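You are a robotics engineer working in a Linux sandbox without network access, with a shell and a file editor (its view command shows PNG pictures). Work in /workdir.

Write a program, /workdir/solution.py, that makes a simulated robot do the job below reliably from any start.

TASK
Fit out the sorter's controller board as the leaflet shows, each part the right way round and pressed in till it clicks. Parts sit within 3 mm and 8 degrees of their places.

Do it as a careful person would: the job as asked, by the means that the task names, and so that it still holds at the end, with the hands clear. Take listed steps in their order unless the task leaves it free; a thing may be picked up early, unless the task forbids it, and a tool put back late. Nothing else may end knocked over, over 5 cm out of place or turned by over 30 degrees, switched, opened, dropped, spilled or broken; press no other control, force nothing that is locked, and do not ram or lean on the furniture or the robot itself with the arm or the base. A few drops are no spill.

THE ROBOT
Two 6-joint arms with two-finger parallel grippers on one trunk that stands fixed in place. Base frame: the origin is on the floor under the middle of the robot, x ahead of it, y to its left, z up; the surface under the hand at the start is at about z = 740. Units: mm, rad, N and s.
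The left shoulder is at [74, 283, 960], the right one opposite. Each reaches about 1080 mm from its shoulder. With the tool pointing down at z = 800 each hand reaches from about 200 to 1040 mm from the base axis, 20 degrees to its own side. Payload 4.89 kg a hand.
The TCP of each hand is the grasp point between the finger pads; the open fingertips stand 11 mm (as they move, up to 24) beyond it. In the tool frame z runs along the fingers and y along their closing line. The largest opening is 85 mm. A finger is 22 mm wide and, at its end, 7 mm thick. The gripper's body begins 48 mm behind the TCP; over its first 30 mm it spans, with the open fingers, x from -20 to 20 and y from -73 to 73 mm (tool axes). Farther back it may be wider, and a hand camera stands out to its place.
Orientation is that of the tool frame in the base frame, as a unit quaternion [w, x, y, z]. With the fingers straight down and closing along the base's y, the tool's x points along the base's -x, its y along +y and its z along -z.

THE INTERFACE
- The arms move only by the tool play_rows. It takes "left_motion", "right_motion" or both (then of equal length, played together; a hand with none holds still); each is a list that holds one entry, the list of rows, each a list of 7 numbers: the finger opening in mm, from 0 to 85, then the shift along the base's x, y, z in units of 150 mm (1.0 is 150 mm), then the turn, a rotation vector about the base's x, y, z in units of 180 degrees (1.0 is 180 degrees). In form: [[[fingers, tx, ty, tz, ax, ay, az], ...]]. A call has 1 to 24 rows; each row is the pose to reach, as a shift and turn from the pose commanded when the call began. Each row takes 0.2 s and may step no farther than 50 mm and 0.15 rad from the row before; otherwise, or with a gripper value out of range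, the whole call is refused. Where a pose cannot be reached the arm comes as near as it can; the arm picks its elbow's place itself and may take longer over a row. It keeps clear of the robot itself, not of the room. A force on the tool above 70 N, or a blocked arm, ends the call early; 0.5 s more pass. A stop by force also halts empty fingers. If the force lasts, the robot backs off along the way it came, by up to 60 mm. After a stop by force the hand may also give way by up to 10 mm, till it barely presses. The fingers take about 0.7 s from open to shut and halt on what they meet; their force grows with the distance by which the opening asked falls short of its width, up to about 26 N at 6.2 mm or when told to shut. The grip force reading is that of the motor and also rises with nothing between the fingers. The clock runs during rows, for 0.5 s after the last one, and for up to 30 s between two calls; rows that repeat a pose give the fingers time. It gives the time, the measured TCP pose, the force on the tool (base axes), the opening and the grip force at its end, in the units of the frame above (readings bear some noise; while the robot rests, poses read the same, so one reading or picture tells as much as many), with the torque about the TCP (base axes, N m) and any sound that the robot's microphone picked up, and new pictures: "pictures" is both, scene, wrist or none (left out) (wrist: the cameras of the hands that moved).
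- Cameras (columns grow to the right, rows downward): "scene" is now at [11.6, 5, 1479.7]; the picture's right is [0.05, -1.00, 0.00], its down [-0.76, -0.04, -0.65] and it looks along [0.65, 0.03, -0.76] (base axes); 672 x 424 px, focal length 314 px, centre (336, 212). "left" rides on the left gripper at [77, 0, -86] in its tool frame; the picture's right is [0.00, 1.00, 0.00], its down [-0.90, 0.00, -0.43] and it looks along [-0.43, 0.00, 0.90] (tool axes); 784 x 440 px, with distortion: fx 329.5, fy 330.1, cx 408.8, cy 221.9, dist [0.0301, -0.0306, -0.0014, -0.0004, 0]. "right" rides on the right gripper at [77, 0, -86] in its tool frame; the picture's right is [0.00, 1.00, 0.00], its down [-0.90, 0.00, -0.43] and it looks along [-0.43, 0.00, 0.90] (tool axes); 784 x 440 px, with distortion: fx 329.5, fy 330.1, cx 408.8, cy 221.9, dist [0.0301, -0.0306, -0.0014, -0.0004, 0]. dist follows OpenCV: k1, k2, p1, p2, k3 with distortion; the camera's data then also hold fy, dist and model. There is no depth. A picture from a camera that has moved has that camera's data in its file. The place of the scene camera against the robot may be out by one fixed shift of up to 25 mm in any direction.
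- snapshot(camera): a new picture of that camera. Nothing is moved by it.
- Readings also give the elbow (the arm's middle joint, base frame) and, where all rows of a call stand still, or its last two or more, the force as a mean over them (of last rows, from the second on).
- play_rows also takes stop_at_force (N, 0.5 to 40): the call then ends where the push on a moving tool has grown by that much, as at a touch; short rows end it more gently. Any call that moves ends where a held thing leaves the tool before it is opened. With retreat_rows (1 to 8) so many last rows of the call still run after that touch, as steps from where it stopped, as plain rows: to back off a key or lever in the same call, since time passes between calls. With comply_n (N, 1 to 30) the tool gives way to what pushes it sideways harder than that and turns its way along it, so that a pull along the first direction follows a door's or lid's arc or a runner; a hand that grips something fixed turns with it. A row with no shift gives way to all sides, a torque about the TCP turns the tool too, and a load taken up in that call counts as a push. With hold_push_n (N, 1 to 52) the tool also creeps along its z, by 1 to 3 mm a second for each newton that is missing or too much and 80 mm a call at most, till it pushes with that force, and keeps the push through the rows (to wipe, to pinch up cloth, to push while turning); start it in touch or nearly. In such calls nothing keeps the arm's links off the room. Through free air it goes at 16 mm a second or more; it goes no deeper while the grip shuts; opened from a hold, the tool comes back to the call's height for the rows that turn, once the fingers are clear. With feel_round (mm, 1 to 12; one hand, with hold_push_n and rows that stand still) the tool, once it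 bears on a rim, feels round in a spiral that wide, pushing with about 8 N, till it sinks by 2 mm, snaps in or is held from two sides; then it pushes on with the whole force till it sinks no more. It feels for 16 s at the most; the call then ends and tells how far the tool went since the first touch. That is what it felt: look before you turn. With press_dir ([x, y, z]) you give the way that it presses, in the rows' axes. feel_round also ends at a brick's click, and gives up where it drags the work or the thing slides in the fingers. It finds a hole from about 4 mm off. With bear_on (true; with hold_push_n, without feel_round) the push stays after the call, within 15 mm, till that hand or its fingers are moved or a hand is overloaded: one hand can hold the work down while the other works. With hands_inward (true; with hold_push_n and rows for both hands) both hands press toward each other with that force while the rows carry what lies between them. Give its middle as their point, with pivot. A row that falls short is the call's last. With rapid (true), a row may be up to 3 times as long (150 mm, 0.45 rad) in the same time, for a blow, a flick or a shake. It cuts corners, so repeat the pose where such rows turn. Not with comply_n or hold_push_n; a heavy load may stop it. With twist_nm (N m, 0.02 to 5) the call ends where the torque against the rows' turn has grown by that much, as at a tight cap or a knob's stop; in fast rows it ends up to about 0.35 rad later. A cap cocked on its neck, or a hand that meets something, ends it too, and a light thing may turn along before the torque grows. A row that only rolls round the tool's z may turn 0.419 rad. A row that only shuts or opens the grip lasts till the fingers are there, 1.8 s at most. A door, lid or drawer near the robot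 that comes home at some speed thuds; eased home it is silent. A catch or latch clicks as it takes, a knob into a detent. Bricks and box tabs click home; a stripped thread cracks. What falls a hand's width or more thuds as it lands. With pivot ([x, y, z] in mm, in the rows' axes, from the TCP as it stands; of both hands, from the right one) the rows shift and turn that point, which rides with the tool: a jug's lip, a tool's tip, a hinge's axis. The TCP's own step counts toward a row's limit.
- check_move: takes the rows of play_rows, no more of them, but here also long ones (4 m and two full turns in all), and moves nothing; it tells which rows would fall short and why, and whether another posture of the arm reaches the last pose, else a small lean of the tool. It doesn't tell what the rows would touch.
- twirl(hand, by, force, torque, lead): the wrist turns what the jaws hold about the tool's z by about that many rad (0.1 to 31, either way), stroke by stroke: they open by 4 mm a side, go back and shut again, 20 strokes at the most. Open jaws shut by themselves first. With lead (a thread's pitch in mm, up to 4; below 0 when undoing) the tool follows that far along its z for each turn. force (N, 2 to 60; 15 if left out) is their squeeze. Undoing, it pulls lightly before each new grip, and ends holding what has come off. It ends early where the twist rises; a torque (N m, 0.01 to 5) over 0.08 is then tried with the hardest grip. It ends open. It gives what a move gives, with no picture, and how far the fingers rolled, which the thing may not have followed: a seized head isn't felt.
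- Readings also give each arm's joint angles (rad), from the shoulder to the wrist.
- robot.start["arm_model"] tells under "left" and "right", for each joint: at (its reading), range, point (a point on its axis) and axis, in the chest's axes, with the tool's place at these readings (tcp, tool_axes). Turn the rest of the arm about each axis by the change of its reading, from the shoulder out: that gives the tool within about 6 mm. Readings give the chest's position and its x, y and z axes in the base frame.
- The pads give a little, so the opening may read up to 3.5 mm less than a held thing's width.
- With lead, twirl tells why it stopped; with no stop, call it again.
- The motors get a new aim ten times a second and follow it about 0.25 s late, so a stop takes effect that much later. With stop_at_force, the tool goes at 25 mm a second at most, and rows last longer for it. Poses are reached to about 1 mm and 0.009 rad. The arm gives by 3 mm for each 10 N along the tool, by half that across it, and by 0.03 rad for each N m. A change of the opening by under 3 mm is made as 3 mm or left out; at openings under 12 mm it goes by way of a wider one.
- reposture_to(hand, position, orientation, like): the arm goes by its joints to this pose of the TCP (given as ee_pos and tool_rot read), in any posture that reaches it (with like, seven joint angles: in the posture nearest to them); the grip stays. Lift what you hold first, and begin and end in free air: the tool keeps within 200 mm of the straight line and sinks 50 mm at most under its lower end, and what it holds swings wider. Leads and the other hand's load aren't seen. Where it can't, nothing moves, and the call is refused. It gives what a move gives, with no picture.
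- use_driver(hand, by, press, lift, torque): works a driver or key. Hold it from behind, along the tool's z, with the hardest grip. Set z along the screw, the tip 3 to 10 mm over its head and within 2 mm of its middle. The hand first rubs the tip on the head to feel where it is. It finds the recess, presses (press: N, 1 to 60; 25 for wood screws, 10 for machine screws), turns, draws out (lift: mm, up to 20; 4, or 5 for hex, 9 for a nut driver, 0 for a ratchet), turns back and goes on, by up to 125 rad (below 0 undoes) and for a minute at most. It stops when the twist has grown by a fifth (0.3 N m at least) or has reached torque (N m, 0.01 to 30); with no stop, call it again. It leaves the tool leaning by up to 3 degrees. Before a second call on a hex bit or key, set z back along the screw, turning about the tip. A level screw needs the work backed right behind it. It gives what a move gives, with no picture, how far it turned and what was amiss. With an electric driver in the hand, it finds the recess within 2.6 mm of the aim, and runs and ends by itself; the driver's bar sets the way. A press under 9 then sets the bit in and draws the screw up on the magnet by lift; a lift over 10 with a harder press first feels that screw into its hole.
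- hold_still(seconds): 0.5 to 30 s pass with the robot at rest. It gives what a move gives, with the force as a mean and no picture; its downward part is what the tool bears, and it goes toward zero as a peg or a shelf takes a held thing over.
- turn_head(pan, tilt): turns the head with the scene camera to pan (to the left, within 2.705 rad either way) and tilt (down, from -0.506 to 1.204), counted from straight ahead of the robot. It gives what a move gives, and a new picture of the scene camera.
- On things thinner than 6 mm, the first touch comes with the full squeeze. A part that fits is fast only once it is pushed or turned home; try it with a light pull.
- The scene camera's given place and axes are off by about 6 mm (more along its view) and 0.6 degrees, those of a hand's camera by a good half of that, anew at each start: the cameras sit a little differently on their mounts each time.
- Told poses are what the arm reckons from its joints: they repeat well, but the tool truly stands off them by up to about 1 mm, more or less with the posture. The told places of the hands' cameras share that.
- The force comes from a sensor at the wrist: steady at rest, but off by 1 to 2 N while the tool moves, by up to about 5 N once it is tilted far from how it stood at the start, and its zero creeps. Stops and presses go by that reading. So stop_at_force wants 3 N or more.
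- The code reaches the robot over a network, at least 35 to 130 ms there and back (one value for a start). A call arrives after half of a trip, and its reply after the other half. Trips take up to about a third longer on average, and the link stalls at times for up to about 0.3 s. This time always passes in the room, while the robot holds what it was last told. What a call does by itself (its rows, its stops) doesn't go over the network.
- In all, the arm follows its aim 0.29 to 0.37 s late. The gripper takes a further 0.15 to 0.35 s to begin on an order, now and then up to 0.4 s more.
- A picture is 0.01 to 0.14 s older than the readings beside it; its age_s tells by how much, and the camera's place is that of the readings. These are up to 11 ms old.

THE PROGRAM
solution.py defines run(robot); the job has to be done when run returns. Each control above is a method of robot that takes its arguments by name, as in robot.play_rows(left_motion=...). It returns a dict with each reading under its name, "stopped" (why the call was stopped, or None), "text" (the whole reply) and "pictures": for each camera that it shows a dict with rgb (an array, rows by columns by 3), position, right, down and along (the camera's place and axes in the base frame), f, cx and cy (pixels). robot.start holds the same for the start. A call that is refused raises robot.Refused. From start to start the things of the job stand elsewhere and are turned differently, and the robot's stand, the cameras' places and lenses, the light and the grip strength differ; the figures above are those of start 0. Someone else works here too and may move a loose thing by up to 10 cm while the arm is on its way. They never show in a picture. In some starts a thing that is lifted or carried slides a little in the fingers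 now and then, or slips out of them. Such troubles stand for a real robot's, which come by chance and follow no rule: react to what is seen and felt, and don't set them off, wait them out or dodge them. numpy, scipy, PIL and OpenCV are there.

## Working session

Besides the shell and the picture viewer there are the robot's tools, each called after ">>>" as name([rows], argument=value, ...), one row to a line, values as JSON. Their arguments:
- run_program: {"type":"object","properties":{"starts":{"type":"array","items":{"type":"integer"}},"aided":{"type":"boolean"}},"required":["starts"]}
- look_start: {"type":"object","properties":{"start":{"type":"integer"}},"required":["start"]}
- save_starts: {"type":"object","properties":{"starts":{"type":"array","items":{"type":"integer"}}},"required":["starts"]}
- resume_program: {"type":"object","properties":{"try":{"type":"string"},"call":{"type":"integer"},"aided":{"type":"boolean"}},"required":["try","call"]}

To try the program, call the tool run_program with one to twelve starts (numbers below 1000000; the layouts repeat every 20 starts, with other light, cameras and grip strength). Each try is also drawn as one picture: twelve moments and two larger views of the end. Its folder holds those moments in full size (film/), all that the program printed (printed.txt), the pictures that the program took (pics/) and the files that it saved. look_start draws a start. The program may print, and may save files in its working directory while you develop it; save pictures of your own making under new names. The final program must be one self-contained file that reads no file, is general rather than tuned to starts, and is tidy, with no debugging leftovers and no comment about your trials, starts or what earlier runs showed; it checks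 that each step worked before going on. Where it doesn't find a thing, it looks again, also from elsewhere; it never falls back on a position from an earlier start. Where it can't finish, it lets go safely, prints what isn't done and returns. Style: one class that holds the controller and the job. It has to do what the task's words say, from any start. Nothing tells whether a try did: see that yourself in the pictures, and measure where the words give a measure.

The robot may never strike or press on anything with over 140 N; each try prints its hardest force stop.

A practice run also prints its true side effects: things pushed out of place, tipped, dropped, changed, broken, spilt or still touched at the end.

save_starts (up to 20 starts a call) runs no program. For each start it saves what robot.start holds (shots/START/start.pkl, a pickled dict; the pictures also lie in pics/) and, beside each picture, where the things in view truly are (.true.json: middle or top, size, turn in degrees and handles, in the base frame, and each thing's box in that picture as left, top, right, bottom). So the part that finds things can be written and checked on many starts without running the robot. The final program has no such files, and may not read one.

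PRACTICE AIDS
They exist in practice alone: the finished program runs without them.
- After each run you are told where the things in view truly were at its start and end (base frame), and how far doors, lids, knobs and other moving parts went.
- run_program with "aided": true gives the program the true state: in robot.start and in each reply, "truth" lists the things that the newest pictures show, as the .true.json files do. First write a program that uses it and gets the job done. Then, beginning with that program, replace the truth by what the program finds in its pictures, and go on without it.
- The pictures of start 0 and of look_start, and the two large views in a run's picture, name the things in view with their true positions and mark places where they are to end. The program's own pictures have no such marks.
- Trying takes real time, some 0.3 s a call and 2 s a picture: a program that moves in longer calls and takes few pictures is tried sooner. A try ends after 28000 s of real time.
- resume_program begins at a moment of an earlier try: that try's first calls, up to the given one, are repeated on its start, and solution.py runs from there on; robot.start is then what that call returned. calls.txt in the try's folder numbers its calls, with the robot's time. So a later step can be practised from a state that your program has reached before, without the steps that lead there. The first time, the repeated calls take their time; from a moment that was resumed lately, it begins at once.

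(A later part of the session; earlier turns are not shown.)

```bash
            return self.insert(OTHER[plan.hand], index)
        self.inspect(plan.hand)
        return self.insert(plan.hand, index)

    def fit(self, index, attempts):
        self.felt, self.tried, self.misses, self.surveys = [], [], [], 0
        for _ in range(attempts):
            if index in self.done or self.held:
                return
            dbg(f'== {index} {PLACES[index][0]} t={self.reply["clock"]:.0f}')  # DBG
            try:
                self.advance(index)
            except GiveUp as trouble:
                dbg('  !!', trouble)  # DBG
                print(f'Setback: {trouble}.')
                self.recover()

    def run(self):
        try:
            self.find_kit()
            self.loose = find_parts(self.wanted(), self.calibrate(), np.array([0, 40]), (470, 280), 24, self.ground())
            for index in range(len(PLACES)):
                if ONLY and PLACES[index][0] not in ONLY: continue  # DBG
                self.fit(index, 7)
            self.travel({hand: self.home(hand) for hand in HANDS})
        except GiveUp as trouble:
            print(f'Stopped: {trouble}.')
        print('Not fitted: ' + ', '.join(self.wanted()) if self.wanted() else 'All parts are fitted.')


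ONLY = []  # DBG
def run(robot):
    BoardFitter(robot).run()
''')
rep("CLOSE_LOOKS =","WIDE_LOOKS = [(330, -200, 0), (330, 20, 50), (330, 150, 0), (250, 20, -50), (70, 130, 0), (60, -30, 0), (90, -260, 0)]\nCLOSE_LOOKS =")
save()
edit('src/d_parts.py')
rep("def overlap(a, b):\n    \"\"\"Whether two parts would lie well within each other, or one squarely on the other.\"\"\"\n","""def on_board(part):
    return bool((np.abs(middle_of(part)[:2]) < (134, 84)).all())


def overlap(a, b):
    \"\"\"Whether two parts would lie well within each other, or one squarely on the other.\"\"\"
    if math.dist(middle_of(a)[:2], middle_of(b)[:2]) > 55:
        return False
""")
save()
E
python dev/build.py; cd dev; cat > q2.py <<'E'
from core import *
import time,collections,sys
def mk(K):
    f=BoardFitter.__new__(BoardFitter); f.kit=K; f.board=np.eye(4); f.felt=[]; f.tried=[]; f.misses=[]; f.done=set(); f.held={}; f.loose=[]; return f
def desc(pl):
    g=pl.grip; lean=np.degrees(np.arccos(np.clip(-(pl.pose@g.tips)[2,2],-1,1)))
    if pl.way=='drag': return f'drag {np.round(pl.slide)} {np.round(g.tips[:3,3])}'
    return f'{pl.way} {pl.hand} h{g.hold:.1f} lean{lean:.0f} gap{g.gap:.0f} room{g.room:.1f} {np.round(g.tips[:3,3],1)} c{np.round(g.tips[:3,1])}'+(f' take {pl.take.hold:.1f} {np.round(pl.take.tips[:3,3],1)} c{np.round(pl.take.tips[:3,1])} lean{np.degrees(np.arccos(-pl.take.tips[2,2])):.0f}' if pl.way=='hand over' else '')
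if __name__=='__main__':
  rng=np.random.default_rng(1)
  for kx,ky in eval(sys.argv[1]):
    K={h:shift(kx,ky,748)@turn('z',-90) for h in HANDS}; f=mk(K)
    for i,(n,_,_) in enumerate(PLACES):
        for h in HANDS:
            G=list(f.pressing_grips(h,i))
            if not G or G[0].hold<3.5: print('press',kx,ky,i,n,h,G and (round(G[0].hold,1),np.round(G[0].tips[:3,3],1)))
        for up in rests(n) if i in(0,1,2,4,8,11,12,15,16) else []:
            T=turn('z',rng.uniform(0,360))@nudge([0,0,0,*(swing(up,(0,0,1)) if up[2]>-.99 else (math.pi,0,0))])@shift(*-SHAPES[n].middle)
            P=shift(70,-215,TABLE-apply(T,SHAPES[n].corners)[:,2].min())@T; p=SimpleNamespace(name=n,pose=P,quality=1,score=1); t=time.time()
            try:
                pl=f.plan(p,i); x=desc(pl)
                if pl.way=='hand over': x+=' z%.0f'%f.meeting(pl.hand,pl.grip,pl.take)[2,3]
            except GiveUp as e: x=str(e)
            print(n,np.round(up,2),x,'%.1fs'%(time.time()-t))
        f.done.add(i)
E
OMP_NUM_THREADS=1 python q2.py "[(695,110)]" | sed 's/  */ /g; s/\[ /[/g; s/\. / /g; s/\.\]/]/g; s/-0 /0 /g'
```

```text
display [0 0 1] press right h3.7 lean0 gap39 room8.5 [0 0 1.5] c[0 1 0] 0.1s
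display [0.61 0.17 0.77] press right h3.6 lean39 gap39 room1.7 [0 0 4.5] c[0 1 0] 0.1s
display [-0.61 0.17 0.77] press right h3.6 lean39 gap39 room1.7 [0 0 4.5] c[0 1 0] 0.1s
display [0 -0.99 0.17] hand over right h3.5 lean15 gap50 room1.6 [0 11.1 13.3] c[-1 0 -0] take 3.7 [0 0 1.5] c[0 1 0] lean0 z75 0.9s
display [0 0.99 0.17] hand over right h3.5 lean15 gap50 room1.6 [0 -11.1 13.3] c[1 0 0] take 3.7 [0 0 1.5] c[0 1 0] lean0 z75 0.9s
display [0 0 -1] hand over right h3.4 lean0 gap50 room0.5 [0 0 10] c[1 0 0] take 3.7 [0 0 1.5] c[0 1 0] lean0 z250 0.8s
processor [0 0 1] press right h4.1 lean0 gap36 room8.8 [0 0 1.8] c[0 -1 0] 0.1s
processor [0 -0.99 0.14] hand over right h3.3 lean15 gap64 room1.6 [0 10 17.2] c[-1 0 -0] take 4.1 [0 0 1.8] c[0 1 0] lean0 z75 1.4s
processor [0 0.99 0.14] hand over right h3.3 lean15 gap64 room1.6 [0 -10 17.2] c[1 0 0] take 4.1 [0 0 1.8] c[0 1 0] lean0 z75 1.2s
processor [0 0 -1] hand over right h4.3 lean15 gap33 room6.8 [9.4 0 2.2] c[0 -1 -0] take 3.6 [0 0 5.8] c[0 -1 0] lean0 z200 1.4s
driver [0 0 1] press right h4.2 lean0 gap21 room18.0 [0 0 11] c[0 1 0] 0.1s
driver [0 0.99 0.1 ] hand over right h3.0 lean0 gap29 room2.0 [0 -6.5 -7.2] c[1 0 0] take 4.2 [0 0 11] c[0 1 0] lean0 z75 0.8s
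driver [0 0.94 -0.34] hand over right h3.0 lean0 gap31 room15.6 [0 1.7 -4.8] c[1 0 0] take 4.2 [0 0 11] c[0 1 0] lean0 z110 1.0s
driver [0 0 -1] hand over right h5.1 lean0 gap30 room14.0 [0 0 7] c[0 1 0] take 4.2 [0 0 11] c[0 1 0] lean0 z250 1.2s
driver [0.95 0 -0.32] hand over right h4.7 lean0 gap30 room6.8 [-7.8 0 -3.1] c[0 -1 -0] take 4.2 [0 0 11] c[0 1 0] lean0 z110 0.7s
driver [-0.99 0 0.14] hand over right h4.6 lean0 gap30 room1.9 [6.9 0 -7.6] c[0 1 0] take 4.2 [0 0 11] c[0 1 0] lean0 z75 0.6s
driver [1 0 -0] hand over right h4.9 lean0 gap30 room2.0 [-9 0 -5] c[0 -1 -0] take 4.2 [0 0 11] c[0 1 0] lean0 z75 0.6s
driver [0 -1 0] hand over right h3.1 lean0 gap32 room1.0 [0 9 -2] c[-1 0 -0] take 4.0 [0 0 12] c[0 1 0] lean0 z75 0.9s
driver [0 -0.94 -0.34] hand over right h2.9 lean0 gap29 room1.6 [0 13.5 -5.7] c[-1 0 -0] take 4.2 [0 0 11] c[0 1 0] lean0 z110 0.8s
driver [-0.95 0 -0.32] hand over right h4.7 lean0 gap30 room6.8 [7.8 0 -3.1] c[0 1 0] take 4.2 [0 0 11] c[0 1 0] lean0 z110 0.7s
blue relay [0 0 1] press left h5.4 lean0 gap30 room8.9 [0 0 1.9] c[0 1 0] 0.1s
blue relay [0 1 -0] hand over right h5.1 lean0 gap34 room1.8 [0 -8.1 -1.1] c[1 0 0] take 5.2 [0 0 12.9] c[0 1 0] lean0 z75 1.2s
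blue relay [-1 0 -0] hand over right h5.1 lean0 gap30 room1.8 [10.1 0 -1.1] c[0 1 0] take 5.2 [0 0 12.9] c[0 1 0] lean0 z75 1.1s
blue relay [0 0 -1] hand over left h4.6 lean30 gap30 room2.3 [-6.3 0 15.1] c[0 1 0] take 4.3 [2.4 0 17 ] c[0 -1 -0] lean15 z200 3.0s
blue relay [0 0.71 0.7 ] press left h5.1 lean46 gap30 room1.8 [0 0 14.9] c[0 1 0] 0.1s
blue relay [1 0 -0] hand over right h5.1 lean0 gap30 room1.8 [-10.1 0 -1.1] c[0 -1 -0] take 5.2 [0 0 12.9] c[0 1 0] lean0 z75 1.2s
blue relay [0 -1 0] hand over right h5.1 lean0 gap34 room1.8 [0 8.1 -1.1] c[-1 0 -0] take 5.2 [0 0 12.9] c[0 1 0] lean0 z75 1.1s
blue relay [0.8 0 0.6] press right h5.0 lean38 gap30 room4.7 [-0.9 0 4.5] c[0 1 0] 0.1s
blue relay [0 -0.71 0.7 ] press left h5.1 lean46 gap30 room1.8 [0 0 14.9] c[0 1 0] 0.1s
yellow fuse [0 0 1] press right h5.1 lean0 gap16 room9.0 [0 0 2] c[0 1 0] 0.1s
yellow fuse [0 1 0.06] hand over right h2.4 lean0 gap29 room0.7 [0 -1 -6.6] c[1 0 0] take 4.6 [0 0 8] c[0 1 0] lean0 z75 0.4s
yellow fuse [-1 0 0.04] hand over right h4.6 lean0 gap14 room2.1 [7.2 0 -5.3] c[0 1 0] take 4.4 [0 0 9] c[0 1 0] lean0 z75 0.8s
yellow fuse [0 0 -1] hand over right h2.9 lean30 gap14 room0.6 [11.1 0 8.9] c[0 -1 -0] take 3.8 [0 0 12] c[0 1 0] lean0 z150 1.4s
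yellow fuse [1 0 0.04] hand over right h4.6 lean0 gap14 room2.1 [-7.2 0 -5.3] c[0 -1 -0] take 4.4 [0 0 9] c[0 1 0] lean0 z75 0.8s
yellow fuse [0 -1 0.06] hand over left h2.4 lean0 gap29 room0.7 [0 1 -6.6] c[-1 0 -0] take 4.6 [0 0 8] c[0 1 0] lean0 z75 0.4s
short plug [0 0 1] press right h5.2 lean0 gap23 room9.3 [0 -1.5 2.3] c[0 1 0] 0.1s
short plug [0.03 0.04 -1 ] hand over right h2.2 lean30 gap25 room16.0 [0 11.8 -5.2] c[-1 0 -0] take 5.2 [0 -1.5 2.3] c[0 1 0] lean0 z200 1.6s
short plug [-1 0 -0] hand over right h4.1 lean0 gap23 room2.2 [5.4 -1.5 -4.3] c[0 1 0] take 4.6 [0 -1.5 9.3] c[0 1 0] lean0 z75 1.0s
short plug [0 -1 -0] hand over right h3.7 lean0 gap25 room1.1 [0 3.9 -7.3] c[-1 0 -0] take 5.0 [0 -1.5 6.3] c[0 1 0] lean0 z75 0.8s
short plug [1 0 0] hand over right h4.1 lean0 gap23 room2.2 [-5.4 -1.5 -4.3] c[0 -1 -0] take 4.6 [0 -1.5 9.3] c[0 1 0] lean0 z75 1.0s
short plug [0 1 0.02] hand over right h4.1 lean0 gap25 room2.3 [0 -5.6 -5.9] c[1 0 0] take 4.8 [0 -1.5 8.3] c[0 1 0] lean0 z75 1.0s
long plug [0 0 1] press right h5.3 lean0 gap23 room9.3 [0 -1.5 2.3] c[0 -1 0] 0.1s
long plug [-1 0 -0] hand over right h4.8 lean0 gap23 room2.4 [10.3 -1.5 -4.4] c[0 1 0] take 4.9 [0 -1.5 9.3] c[0 1 0] lean0 z75 1.4s
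long plug [0 1 0.02] hand over right h4.1 lean0 gap35 room2.3 [0 -5.6 -5.9] c[1 0 0] take 5.1 [0 -1.5 8.3] c[0 1 0] lean0 z75 1.2s
long plug [0 0.04 -1 ] hand over right h2.2 lean30 gap35 room16.0 [0 11.8 -5.2] c[-1 0 -0] take 5.3 [0 -1.5 2.3] c[0 1 0] lean0 z200 1.9s
long plug [1 0 -0] hand over right h4.8 lean0 gap23 room2.4 [-10.3 -1.5 -4.4] c[0 -1 -0] take 4.9 [0 -1.5 9.3] c[0 1 0] lean0 z75 1.6s
long plug [0 -1 0] hand over right h4.0 lean0 gap35 room2.1 [0 2.9 -5.8] c[-1 0 -0] take 5.1 [0 -1.5 8.3] c[0 1 0] lean0 z75 1.0s
knob [0 0 1] press right h3.6 lean0 gap30 room10.1 [0 0 10] c[0 1 0] 0.3s
knob [0 1 0] hand over right h3.9 lean0 gap30 room1.9 [0 -8.1 -2.6] c[1 0 0] take 3.4 [0 0 11] c[0 1 0] lean0 z75 0.5s
knob [0 0 -1] lay down right h4.6 lean0 gap30 room2.1 [0 1.5 13.9] c[1 0 0] 3.0s
buzzer [0 0 1] press right h4.3 lean0 gap27 room9.0 [0 0 2] c[0 1 0] 0.5s
buzzer [0 1 0] hand over right h2.8 lean0 gap27 room1.5 [0 -7.3 -7.5] c[1 0 0] take 3.6 [0 0 7] c[0 1 0] lean0 z75 0.6s
buzzer [0 0 -1] lay down right h4.3 lean0 gap27 room2.0 [-0.7 1.3 11 ] c[-1 0 0] 3.9s
```

```bash
cd /workdir; ls; ls src dev runs; wc -l src/*
```

```text
dev
pics
runs
shots
solution.py
src
start0
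tab.py
dev:
A0.pkl
A1.pkl
A10.pkl
A11.pkl
A12.pkl
A13.pkl
A14.pkl
A15.pkl
A16.pkl
A17.pkl
A18.pkl
A19.pkl
A2.pkl
A3.pkl
A4.pkl
A5.pkl
A6.pkl
A7.pkl
A8.pkl
A9.pkl
K0.pkl
R.pkl
__pycache__
ba0.py
ba1.pkl
ba1.py
base.py
board_p.pkl
board_p2.pkl
board_p3.pkl
board_views.pkl
build.py
cam.py
col.py
collect.py
core.py
dbg.py
ds.py
ex1.py
ex2.py
ex3.py
ex4.py
exb.py
fitboard.py
fitboard2.py
fitboard3.py
fitboard4.py
fitparts.py
geo.py
h1.py
he.py
kit.py
lg.py
lp.py
models.py
mont.py
or1.py
or2.py
p1.py
p2.py
p3.py
p4.py
p5.py
p6.py
pv.py
q1.py
q1a.txt
q1b.txt
q2.py
sheet.py
t1.py
t2.py
t3.py
util.py

runs:
002_start1
003_start0
004_start0
005_start0
006_start0
007_start0
008_start1
008_start2
009_start0
009_start10
009_start3
009_start4
009_start5
009_start6
009_start7
009_start8
009_start9
010_start11
010_start12
010_start13
010_start14
010_start15
010_start16
010_start17
010_start18
010_start19
010_start4
011_start3
011_start4

src:
a_geo.py
b_models.py
c_kit.py
d_parts.py
e_plan.py
f_job.py
  321 src/a_geo.py
  164 src/b_models.py
   67 src/c_kit.py
  392 src/d_parts.py
  209 src/e_plan.py
  685 src/f_job.py
 1838 total
```

```bash
cd /workdir; cat src/a_geo.py
```

```text
"""Fits out the sorter's controller board.

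The hand cameras are calibrated on the board itself. Each part is then found by fitting its
model to the pictures, picked up, passed to the other hand if it lies on its side, measured
once more in the fingers and pressed into its socket till it clicks.

Lengths are in mm. The kit's frame has its origin on the mat under the board's middle, x to
the right and y away from the reader. A part's frame has its origin where it meets its socket.
"""
import functools
import itertools
import math
from types import SimpleNamespace

import cv2
import numpy as np
from scipy.optimize import least_squares
from scipy.spatial import ConvexHull
from scipy.spatial.transform import Rotation


def changed(record, **values):
    return SimpleNamespace(**{**vars(record), **values})


# ---------------------------------------------------------------- poses

def frame(rot=None, at=(0, 0, 0)):
    """A 4 x 4 pose."""
    pose = np.eye(4)
    if rot is not None:
        pose[:3, :3] = rot
    pose[:3, 3] = at
    return pose


def shift(x, y, z):
    return frame(None, (x, y, z))


def turn(axis, degrees):
    i, j = {'x': (1, 2), 'y': (2, 0), 'z': (0, 1)}[axis]
    pose, c, s = np.eye(4), math.cos(math.radians(degrees)), math.sin(math.radians(degrees))
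    pose[[i, i, j, j], [i, j, i, j]] = c, -s, s, c
    return pose


def inverse(pose):
    return frame(pose[:3, :3].T, -pose[:3, :3].T @ pose[:3, 3])


def apply(pose, points):
    return np.asarray(points, float) @ pose[:3, :3].T + pose[:3, 3]


def nudge(steps):
    """The pose for a step of three shifts and a rotation vector, or the poses for many."""
    steps = np.asarray(steps, float)
    poses = np.tile(np.eye(4), (*steps.shape[:-1], 1, 1))
    poses[..., :3, :3] = Rotation.from_rotvec(steps[..., 3:]).as_matrix()
    poses[..., :3, 3] = steps[..., :3]
    return poses


def step_of(pose):
    return np.r_[pose[:3, 3], Rotation.from_matrix(pose[:3, :3]).as_rotvec()]


def unit(v):
    return v / (np.linalg.norm(v, axis=-1, keepdims=True) + 1e-12)


def apart(a, b):
    """How many millimetres and degrees lie between two poses."""
    step = step_of(inverse(a) @ b)
    return np.linalg.norm(step[:3]), math.degrees(np.linalg.norm(step[3:]))


def swing(a, b):
    """The rotation vector that takes direction a to direction b by the shortest way."""
    normal = np.cross(a, b)
    return unit(normal) * math.atan2(np.linalg.norm(normal), np.dot(a, b))


# ---------------------------------------------------------------- solids

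def prism(outline, z0, z1, colour):
    return np.array(outline, float), z0, z1, colour


def box(x, y, dx, dy, z0, z1, colour=None):
    signs = ((-1, -1), (1, -1), (1, 1), (-1, 1))
    return prism([(x + a * dx / 2, y + b * dy / 2) for a, b in signs], z0, z1, colour)


def rod(x, y, diameter, z0, z1, colour=None, sides=12):
    a = np.arange(sides) * 2 * math.pi / sides
    return prism(np.c_[x + diameter / 2 * np.cos(a), y + diameter / 2 * np.sin(a)], z0, z1, colour)


def keyed(x, y, dx, dy, cut, z0, z1, colour):
    """A box whose two front corners are cut off."""
    a, b = dx / 2, dy / 2
    outline = [(-a, cut - b), (cut - a, -b), (a - cut, -b), (a, cut - b), (a, b), (-a, b)]
    return prism(np.add(outline, (x, y)), z0, z1, colour)


def corners_of(solid):
    outline, z0, z1, _ = solid
    return np.vstack([np.c_[outline, np.full(len(outline), z)] for z in (z0, z1)])


def make_body(solids):
    """A union of upright convex prisms, each given by its planes: the sides, the bottom and the top."""
    normals, offsets, first = [], [], []
    for outline, z0, z1, _ in solids:
        sides = unit((np.roll(outline, -1, 0) - outline)[:, ::-1] * (1, -1))
        first.append(len(normals))
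        normals += [(*side, 0) for side in sides] + [(0, 0, -1), (0, 0, 1)]
        offsets += [*(sides * outline).sum(1), -z0, z1]
    corners = np.vstack([corners_of(solid) for solid in solids])
    low, high = corners.min(0), corners.max(0)
    return SimpleNamespace(solids=solids, normals=np.array(normals), offsets=np.array(offsets), first=first,
                           corners=corners, low=low, high=high, middle=(low + high) / 2)


def make_shape(solids, pitch):
    """A body with points along its edges at about that pitch."""
    shape, ends, faces, smooth = make_body(solids), [], [], []
    for solid, base in zip(solids, shape.first):
        low, high = np.split(corners_of(solid), 2)
        n = len(low)
        for i in range(n):
            j = (i + 1) % n
            ends += [(high[i], high[j]), (low[i], low[j]), (low[j], high[j])]
            faces += [(base + i, base + n + 1), (base + i, base + n), (base + i, base + j)]
            smooth += [False, False, n > 8]
    ends = np.array(ends)
    span = ends[:, 1] - ends[:, 0]
    length = np.linalg.norm(span, axis=1)
    count = np.where(length < 0.3, 0, np.maximum(1, np.round(length / pitch))).astype(int)
    edge = np.repeat(np.arange(len(count)), count)
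    along = np.concatenate([(np.arange(n) + 0.5) / n for n in count if n])
    points, sides = ends[edge, 0] + along[:, None] * span[edge], shape.normals[np.array(faces)[edge]]
    bare = (distance(shape, points + 0.04 * sides[:, 0] - 0.1 * sides[:, 1]) > 0) \
        | (distance(shape, points + 0.04 * sides[:, 1] - 0.1 * sides[:, 0]) > 0)
    edge = edge[bare]
    shape.points, shape.sides, shape.tangents = points[bare], sides[bare], unit(span[edge])
    shape.lengths, shape.smooth = length[edge] / count[edge], np.array(smooth)[edge]
    return shape


def skin(body, pitch):
    """Points spread over a body's surface at about that pitch, with their normals, areas and colours."""
    def spread(length):
        count = max(1, round(length / pitch))
        return (np.arange(count) + 0.5) / count

    rows = []
    for (outline, z0, z1, colour), base in zip(body.solids, body.first):
        n, low, size = len(outline), outline.min(0), np.ptp(outline, axis=0)
        every = max(1, round(pitch / np.linalg.norm(outline[1] - outline[0]))) if n > 8 else 1
        for i in range(0, n, every):
            a, span = outline[i], outline[(i + 1) % n] - outline[i]
            cells = list(itertools.product(spread(np.linalg.norm(span)), spread(z1 - z0)))
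            area = every * np.linalg.norm(span) * (z1 - z0) / len(cells)
            rows += [((*(a + s * span), z0 + t * (z1 - z0)), body.normals[base + i], area, colour) for s, t in cells]
        cells = low + size * np.array(list(itertools.product(*map(spread, size))))
        within = cells[(cells @ body.normals[base:base + n, :2].T < body.offsets[base:base + n]).all(1)]
        rows += [((*cell, z), (0, 0, way), size.prod() / len(cells), colour)
                 for cell in within for z, way in ((z0, -1), (z1, 1))]
    points, normals, areas, colours = map(np.array, zip(*rows))
    bare = (distance(body, points + 0.05 * normals) > 0) & (areas > 0.1 * pitch ** 2)
    return points[bare], normals[bare], areas[bare], colours[bare]


def distance(shape, points):
    """About how far points lie outside a shape; negative inside."""
    heights = points @ shape.normals.T - shape.offsets
    return np.maximum.reduceat(heights, shape.first, axis=-1).min(-1)


def cast(shape, starts, ends):
    """How far (0 to 1) along each segment a shape is met; inf where it isn't."""
    a = (np.atleast_2d(starts) @ shape.normals.T - shape.offsets).astype(np.float32)
    b = (np.atleast_2d(ends) @ shape.normals.T - shape.offsets).astype(np.float32)
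    with np.errstate(divide='ignore', invalid='ignore'):
        t = a / (a - b)
    enter = np.maximum.reduceat(np.where(a > 0, np.where(b > 0, np.float32(2), t), np.float32(0)), shape.first, axis=1)
    leave = np.minimum.reduceat(np.where(b > 0, t, np.float32(1)), shape.first, axis=1)
    return np.where(enter < np.minimum(leave, 1), enter, np.inf).min(1)


def visible(shape, eye):
    """Indices of the shape's edge points that show from eye."""
    facing = np.einsum('nkj,nj->nk', shape.sides, unit(eye - shape.points)) > 0.02
    index = np.flatnonzero(np.where(shape.smooth, facing[:, 0] != facing[:, 1], facing.any(1)))
    lift = np.where(facing[index, :, None], 0.06, -0.03) * shape.sides[index]
    return index[np.isinf(cast(shape, shape.points[index] + lift.sum(1), eye))]


# ---------------------------------------------------------------- pictures

def blurred(image, sigma):
    return cv2.GaussianBlur(image.astype(np.float32), (0, 0), sigma)


def make_view(picture):
    """A picture with its lens, its camera's pose (right, down, along) and the things known to be in the way."""
    u, _, v = np.linalg.svd(np.array([picture[k] for k in ('right', 'down', 'along')], float).T)
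    rgb = np.ascontiguousarray(picture['rgb'], np.uint8)
    return SimpleNamespace(rgb=rgb, free=np.ones(rgb.shape[:2], np.uint8), pose=frame(u @ v, picture['position']),
                           focal=np.array([picture['f'], picture.get('fy', picture['f'])]),
                           centre=np.array([picture['cx'], picture['cy']]) - 0.5,
                           lens=np.array(picture.get('dist', np.zeros(5)), float),
                           tint=np.zeros(2), shaded=False, doubt=0.3, blockers=[])


def past(view, blockers):
    """The same view with these bodies, each at its pose, in the way as well."""
    return changed(view, blockers=view.blockers + blockers)


def pixels(view, local):
    """Pixels of points given in the camera's axes."""
    depth = np.maximum(local[..., 2], 1.0)
    x, y = local[..., 0] / depth, local[..., 1] / depth
    r = np.minimum(x * x + y * y, 2.4)
    k1, k2, p1, p2, k3 = view.lens.astype(local.dtype)
    gain = 1 + r * (k1 + r * (k2 + r * k3))
    u = x * gain + 2 * p1 * x * y + p2 * (r + 2 * x * x)
    v = y * gain + 2 * p2 * x * y + p1 * (r + 2 * y * y)
    return (np.stack([u, v], -1) * view.focal + view.centre).astype(local.dtype)


def project(view, points):
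    return pixels(view, apply(inverse(view.pose), points))


def sample(view, points):
    """The colours at a grid of points, and which of the points the picture shows."""
    local = apply(inverse(view.pose), points).astype(np.float32)
    uv = pixels(view, local)
    shown = (cv2.remap(view.free, uv, None, cv2.INTER_NEAREST) > 0) \
        & (np.hypot(local[..., 0], local[..., 1]) < 1.5 * local[..., 2])
    return cv2.remap(view.rgb, uv, None, cv2.INTER_CUBIC, borderMode=cv2.BORDER_REPLICATE), shown


def blank(view, solids, pose):
    """Leave out of a picture all that these solids cover."""
    for solid in solids:
        corners = apply(inverse(view.pose) @ pose, corners_of(solid))
        local = np.vstack([share * corners[:, None] + (1 - share) * corners for share in np.linspace(0, 0.5, 12)])
        local = local[np.hypot(local[..., 0], local[..., 1]) < 2.2 * local[..., 2]]
        if len(local):
            cv2.fillConvexPoly(view.free, cv2.convexHull(np.round(pixels(view, local)).astype(np.int32)), 0)


def shows(view, points, margin=3):
    """Which points lie within the picture and behind nothing known."""
    uv = project(view, points)
    shown = ((uv > margin) & (uv < np.array(view.rgb.shape[1::-1]) - 1 - margin)).all(-1)
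    u, v = np.round(uv[shown]).astype(int).T
    shown[shown] = view.free[v, u] > 0
    for shape, pose in view.blockers:
        back = inverse(pose)
        shown[shown] = np.isinf(cast(shape, apply(back, points[shown]), apply(back, view.pose[:3, 3])))
    return shown


def find_edges(view, points, tangents, reach):
    """Search across a model's edges for the picture's.

    Gives for each point the pixels that it moves across its edge per millimetre in x, y and z,
    the pixels that it is off, and a weight."""
    uv = project(view, points)
    low = np.maximum(uv.min(0) - reach - 6, 0).astype(int)
    high = (uv.max(0) + reach + 7).astype(int)
    smooth = blurred(view.rgb[low[1]:high[1], low[0]:high[0]], 0.7)
    normal = unit((project(view, points + 0.1 * tangents) - uv)[:, ::-1] * (1, -1))
    lever = np.stack([((project(view, points + 0.01 * axis) - uv) * normal).sum(1) / 0.01 for axis in np.eye(3)], 1)
    offsets = np.arange(-reach - 0.5, reach + 0.6, 0.5)
    grid = (uv[:, None] - low + offsets[None, :, None] * normal[:, None]).astype(np.float32)
    gx, gy = (cv2.remap(cv2.Scharr(smooth, cv2.CV_32F, 1 - k, k) / 32, grid, None, cv2.INTER_LINEAR) for k in (0, 1))
    nx, ny = normal[:, 0, None, None], normal[:, 1, None, None]
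    across = np.linalg.norm(gx * nx + gy * ny, axis=2)
    power = np.maximum(across - 0.7 * np.linalg.norm(gy * nx - gx * ny, axis=2), 0)[:, 1:-1]
    left, mid, right = across[:, :-2], across[:, 1:-1], across[:, 2:]
    power = np.where((mid >= left) & (mid > right), power, 0)
    best = (power / (power + 12) * np.exp(-0.5 * (offsets[1:-1] / (0.6 * reach)) ** 2)).argmax(1)
    left, mid, right, power = (a[np.arange(len(uv)), best] for a in (left, mid, right, power))
    fine = np.clip(0.25 * (left - right) / np.minimum(left - 2 * mid + right, -1e-3), -0.5, 0.5)
    return lever, offsets[best + 1] + fine, np.clip((power - 2) / 8, 0, 1)


def fit_edges(shape, pose, views, reaches, slack):
    """Move a shape till its edges lie on those of the pictures.

    slack tells how far it is likely to be off, along and about its own axes. Gives the pose, the share of
    edges found, and how far from that pose each view, whose own place is in some doubt, sees it."""
    first, centred, drifts = pose, shift(*shape.middle), np.zeros((len(views), 3))
    prior = np.diag(np.r_[slack, np.repeat([view.doubt for view in views], 3)] ** -2.0)
    for reach in reaches:
        rows = [np.zeros((1, len(prior) + 2))]
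        for view, drift, which in zip(views, drifts, np.eye(len(views))):
            seen = shift(*drift) @ pose
            index = visible(shape, apply(inverse(seen), view.pose[:3, 3]))
            index = index[shows(view, apply(seen, shape.points[index]), reach + 2)]
            if len(index):
                points, tangents = shape.points[index], shape.tangents[index] @ pose[:3, :3].T
                lever, gap, weight = find_edges(view, apply(seen, points), tangents, reach)
                own = lever @ pose[:3, :3]
                rows.append(np.c_[own, np.cross(points - shape.middle, own), np.kron(which, lever), gap, weight])
        rows = np.vstack(rows)
        slope, gap, weight, step = rows[:, :-2], rows[:, -2], rows[:, -1], np.zeros(len(prior))
        moved = np.r_[step_of(inverse(first @ centred) @ pose @ centred), drifts.ravel()]
        for width in (1, 0.5, 0.3, 0.3, 0.3):
            trusted = slope.T * (0.3 * weight / (1 + ((gap - slope @ step) / (width * reach)) ** 2) ** 2)
            step = np.linalg.solve(trusted @ slope + prior, trusted @ gap - prior @ moved)
        pose, drifts = pose @ centred @ nudge(step[:6]) @ inverse(centred), drifts + step[6:].reshape(-1, 3)
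    return pose, float((weight * np.exp(-0.5 * (gap - slope @ step) ** 2)).mean()), drifts
```

```bash
cd /workdir; cat src/b_models.py
```

```text
# ---------------------------------------------------------------- the kit

PIN, KNOB_RISE = 7.0, 1.0
TABLE, HOLDER_TOP, BOARD_TOP, SOCKET_TOP = -8.0, 10.0, 12.6, 21.6


def relay(colour):
    return [box(0, 0, 23.8, 19.8, 0, 22.9, colour),
            box(-6, 0, 1.2, 6.1, -PIN, 0, 'steel'), box(5, 0, 6.3, 1.2, -PIN, 0, 'steel')]


def fuse(colour):
    return [box(0, 0, 19, 4.4, 0, 12.4, colour), box(0, 0, 20, 6, 12.4, 15, colour)] \
        + [box(x, 0, 5.2, 1.3, -PIN, 0, 'steel') for x in (-5.5, 5.5)]


def plug(ways):
    width, places = 5.08 * ways, 5.08 * (np.arange(ways) - (ways - 1) / 2)
    return [box(0, -1.5, width, 13, 0, 16, 'green'), keyed(0, 0, width - 1.4, 7, 2.4, -PIN, 0, 'green')] \
        + [box(x, -7.95, 3.3, 0.25, 4, 8.4, 'hole') for x in places] \
        + [rod(x, 0.5, 3.2, 15.9, 16.3, 'steel', 10) for x in places]


def module(colour, width, depth, row, back, front):
    """A small circuit board on a long and a short row of pins."""
    return [box(0, 0, width, depth, 7, 8.6, colour)] \
        + [box(0, y, n + 0.7, 2.8, 0, 7, 'black') for y, n in ((row, back), (-row, front))] \
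        + [box(0, y, n, 2.1, -PIN, 0, 'brass') for y, n in ((row, back), (-row, front))]


SOLIDS = {
    'display': module('white', 40, 29, 11, 18, 6) + [box(0, 0, 34, 17, 8.6, 10.5, 'steel')],
    'processor': module('navy', 54, 26, 10, 44, 34)
    + [box(11.5, 0, 19, 14.2, 8.6, 11.8, 'steel'), box(-23.5, 0, 7, 8, 8.6, 11.7, 'steel'),
       box(-8.8, 0, 7.8, 7.8, 8.6, 10.1, 'black')],
    'driver': module('red', 22, 20, 7.5, 18, 12) + [box(0, 0, 13.7, 11, 8.6, 11.2, 'steel')]
    + [box(3.1 * i, 0, 1.3, 11, 11.2, 21, 'steel') for i in range(-2, 3)],
    'blue relay': relay('blue'), 'orange relay': relay('orange'),
    'yellow fuse': fuse('yellow'), 'red fuse': fuse('red'), 'purple fuse': fuse('purple'),
    'short plug': plug(3), 'medium plug': plug(4), 'long plug': plug(5),
    'knob': [rod(0, 0, 20, 0, 16, 'white', 24), rod(0, 0, 7, -0.1, 0.1, 'hole')],
    'buzzer': [rod(0, 0, 17.6, 0, 13, 'black', 24), rod(0, 0, 5, -PIN, 0, 'brass')],
}
SHAPES = {name: make_shape(solids, 1.0) for name, solids in SOLIDS.items()}

# The leaflet's steps, in their order: each part and where it goes on the board.
PLACES = [('display', -22, 2), ('processor', -90, 2),
          ('driver', 30, 2), ('driver', 72, 2),
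          ('blue relay', -104, 52), ('orange relay', -62, 52), ('blue relay', -20, 52), ('orange relay', 22, 52),
          ('yellow fuse', 110, 60), ('red fuse', 110, 28), ('purple fuse', 110, -4),
          ('short plug', -104, -50), ('long plug', -60, -50), ('short plug', -14, -50), ('medium plug', 30, -50),
          ('knob', 92, -50), ('buzzer', 66, 52)]
FOOTPRINTS = {'display': (26, 30), 'processor': (52, 28), 'driver': (25, 23), 'relay': (26, 22), 'fuse': (24, 10),
              'short plug': (19.4, 13), 'medium plug': (24.4, 13), 'long plug': (29.4, 13),
              'knob': (14, 14), 'buzzer': (16, 16)}
HOLDERS = [('relay', -305, 85, 0), ('relay', -245, 85, 90), ('relay', -185, 85, 0), ('driver', -305, 10, 90),
           ('display', -205, 10, 0), ('fuse', -305, -65, 0), ('short plug', -245, -65, 0),
           ('medium plug', -185, -65, 90), ('buzzer', 185, 85, 0), ('relay', 245, 85, 0), ('driver', 305, 85, 0),
           ('processor', 200, 10, 0), ('long plug', 295, 10, 0), ('fuse', 185, -65, 0),
           ('short plug', 245, -65, 90), ('fuse', 305, -65, 90)]


def footprint(name):
    return FOOTPRINTS.get(name) or FOOTPRINTS[name.split()[-1]]


def slots(name, x, y):
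    """The openings in a socket's top: each is its pin with some play."""
    found = []
    for outline, z0, _, _ in SOLIDS[name]:
        if z0 < 0:
            middle, half = (outline.max(0) + outline.min(0)) / 2, np.ptp(outline, axis=0) / 2
            wide = middle + (outline - middle) * (half + 0.65) / half
            found.append(prism(wide + (x, y), SOCKET_TOP - 0.1, SOCKET_TOP + 0.12, 'hole'))
    return found


MAT = box(3, 25, 683, 287, TABLE, 0, 'mat')
PLATE = box(0, 0, 268, 168, 0, BOARD_TOP - 1.6, 'steel')
CAPACITORS = [rod(x, y, 6, BOARD_TOP, 18.5, 'navy') for x, y in ((56.5, -41.5), (56.5, -53.5), (116, -34))]
HOLDER_SOLIDS = [box(x, y, *np.add(footprint(name), 6)[::-1 if turned else 1], 0, HOLDER_TOP, 'pink')
                 for name, x, y, turned in HOLDERS]
BOARD_SOLIDS = [box(0, 0, 260, 160, BOARD_TOP - 1.6, BOARD_TOP, 'board')] \
    + [box(x, y, *footprint(name), BOARD_TOP, SOCKET_TOP,
           'green' if 'plug' in name else 'steel' if name == 'knob' else 'black') for name, x, y in PLACES] \
    + [rod(x, y, 6, SOCKET_TOP, SOCKET_TOP + 9, 'steel') for name, x, y in PLACES if name == 'knob']
SLOT_SOLIDS = [solid for place in PLACES for solid in slots(*place)]
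BOARD = make_shape(BOARD_SOLIDS + SLOT_SOLIDS, 2.0)
LEAFLET = make_shape([box(-62, 20, 430, 40, 0, 310)], 15.0)
LEAFLET_POSE = shift(0, 178, TABLE) @ turn('x', -30)


# ---------------------------------------------------------------- the arms and hands

HANDS = ('left', 'right')
OTHER = {'left': 'right', 'right': 'left'}
SIDE = {'left': 1, 'right': -1}
PAD_WIDTH, PAD_THICKNESS, PAD_LENGTH = 22.0, 7.0, 37.5
LONGEST_STRETCH, LARGEST_ROLL, FARTHEST_ACROSS = 805.0, 168.0, 240.0


def tip_depth(gap):
    """How far the fingertips stand beyond the TCP at that opening."""
    return math.sqrt(57.5 ** 2 - (gap / 2 - 5.5) ** 2) - 33.3


def finger_solids(gap):
    tip, solids = tip_depth(gap), []
    for side in (-1, 1):
        solids += [box(0, side * (gap + PAD_THICKNESS) / 2, PAD_WIDTH, PAD_THICKNESS, tip - PAD_LENGTH, tip),
                   box(0, side * (gap / 2 + 10.5), 16, 7, tip - 45, tip - 9),
                   box(0, side * (gap / 2 + 7.5), 40, 15, tip - 75, tip - PAD_LENGTH),
                   box(0, side * (gap / 2 + 24), 30, 18, tip - 80, tip - 43)]
    return solids


@functools.lru_cache(maxsize=None)
def finger_shape(gap):
    return make_shape(finger_solids(gap), 2.5)


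WRIST = make_shape([box(0, 0, 76, 130, -110, -48), box(77, 0, 60, 50, -130, -62), rod(0, 0, 95, -300, -110)], 25.0)


def posture(hand, pose):
    """For a tool pose in the base frame: how far the arm is stretched, its last joint's angle in degrees,
    the sine of the angle that keeps its wrist from locking up, and how high the forearm ends."""
    axis = pose[:3, 2]
    wrist = pose[:3, 3] - 242.2 * axis - (60, SIDE[hand] * 420, 960)
    heading = math.atan2(wrist[1], wrist[0]) + SIDE[hand] * math.asin(min(1, 134 / math.hypot(*wrist[:2])))
    ahead = np.array([math.cos(heading), math.sin(heading), 0])
    link = np.cross((-ahead[1], ahead[0], 0), axis)
    knuckle = wrist + 100 * unit(link)
    roll = math.atan2(pose[:3, 0] @ np.cross(axis, link), pose[:3, 0] @ link)
    return SimpleNamespace(stretch=math.hypot(knuckle @ ahead, knuckle[2]), roll=math.degrees(roll),
                           bend=np.linalg.norm(link), height=960 + min(wrist[2], knuckle[2]))


def reaches(hand, pose, floor):
    """Whether an arm gets to that pose with ease, clear of the floor and of the other arm's corner."""
    arm, across = posture(hand, pose), -SIDE[hand] * apply(pose, [(0, 0, 0), (0, 0, -160)])[:, 1]
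    return (250 < arm.stretch < LONGEST_STRETCH and abs(arm.roll) < LARGEST_ROLL and arm.bend > 0.3
            and arm.height > floor + 125 and across.max() < FARTHEST_ACROSS)


def glide(hand, start, end, step):
    """The rows from start to end: a straight line, turning the way that the last joint allows."""
    rolls = [posture(hand, pose).roll for pose in (start, end)]
    lean = swing(start[:3, 2], end[:3, 2])
    length, degrees = apart(start, end)
    count = max(1, math.ceil(length / step), math.ceil(degrees / 8.2))
    while True:
        track = [start]
        for share in np.arange(1, count) / count:
            pose = frame(Rotation.from_rotvec(share * lean).as_matrix() @ start[:3, :3],
                         start[:3, 3] + share * (end[:3, 3] - start[:3, 3]))
            track.append(pose @ turn('z', rolls[0] + share * (rolls[1] - rolls[0]) - posture(hand, pose).roll))
        track.append(end)
        widest = max(apart(a, b)[1] for a, b in zip(track, track[1:]))
        if widest < 8.4 or count > 150:
            return track[1:]
        count = max(count + 1, int(count * widest / 8.4))
```

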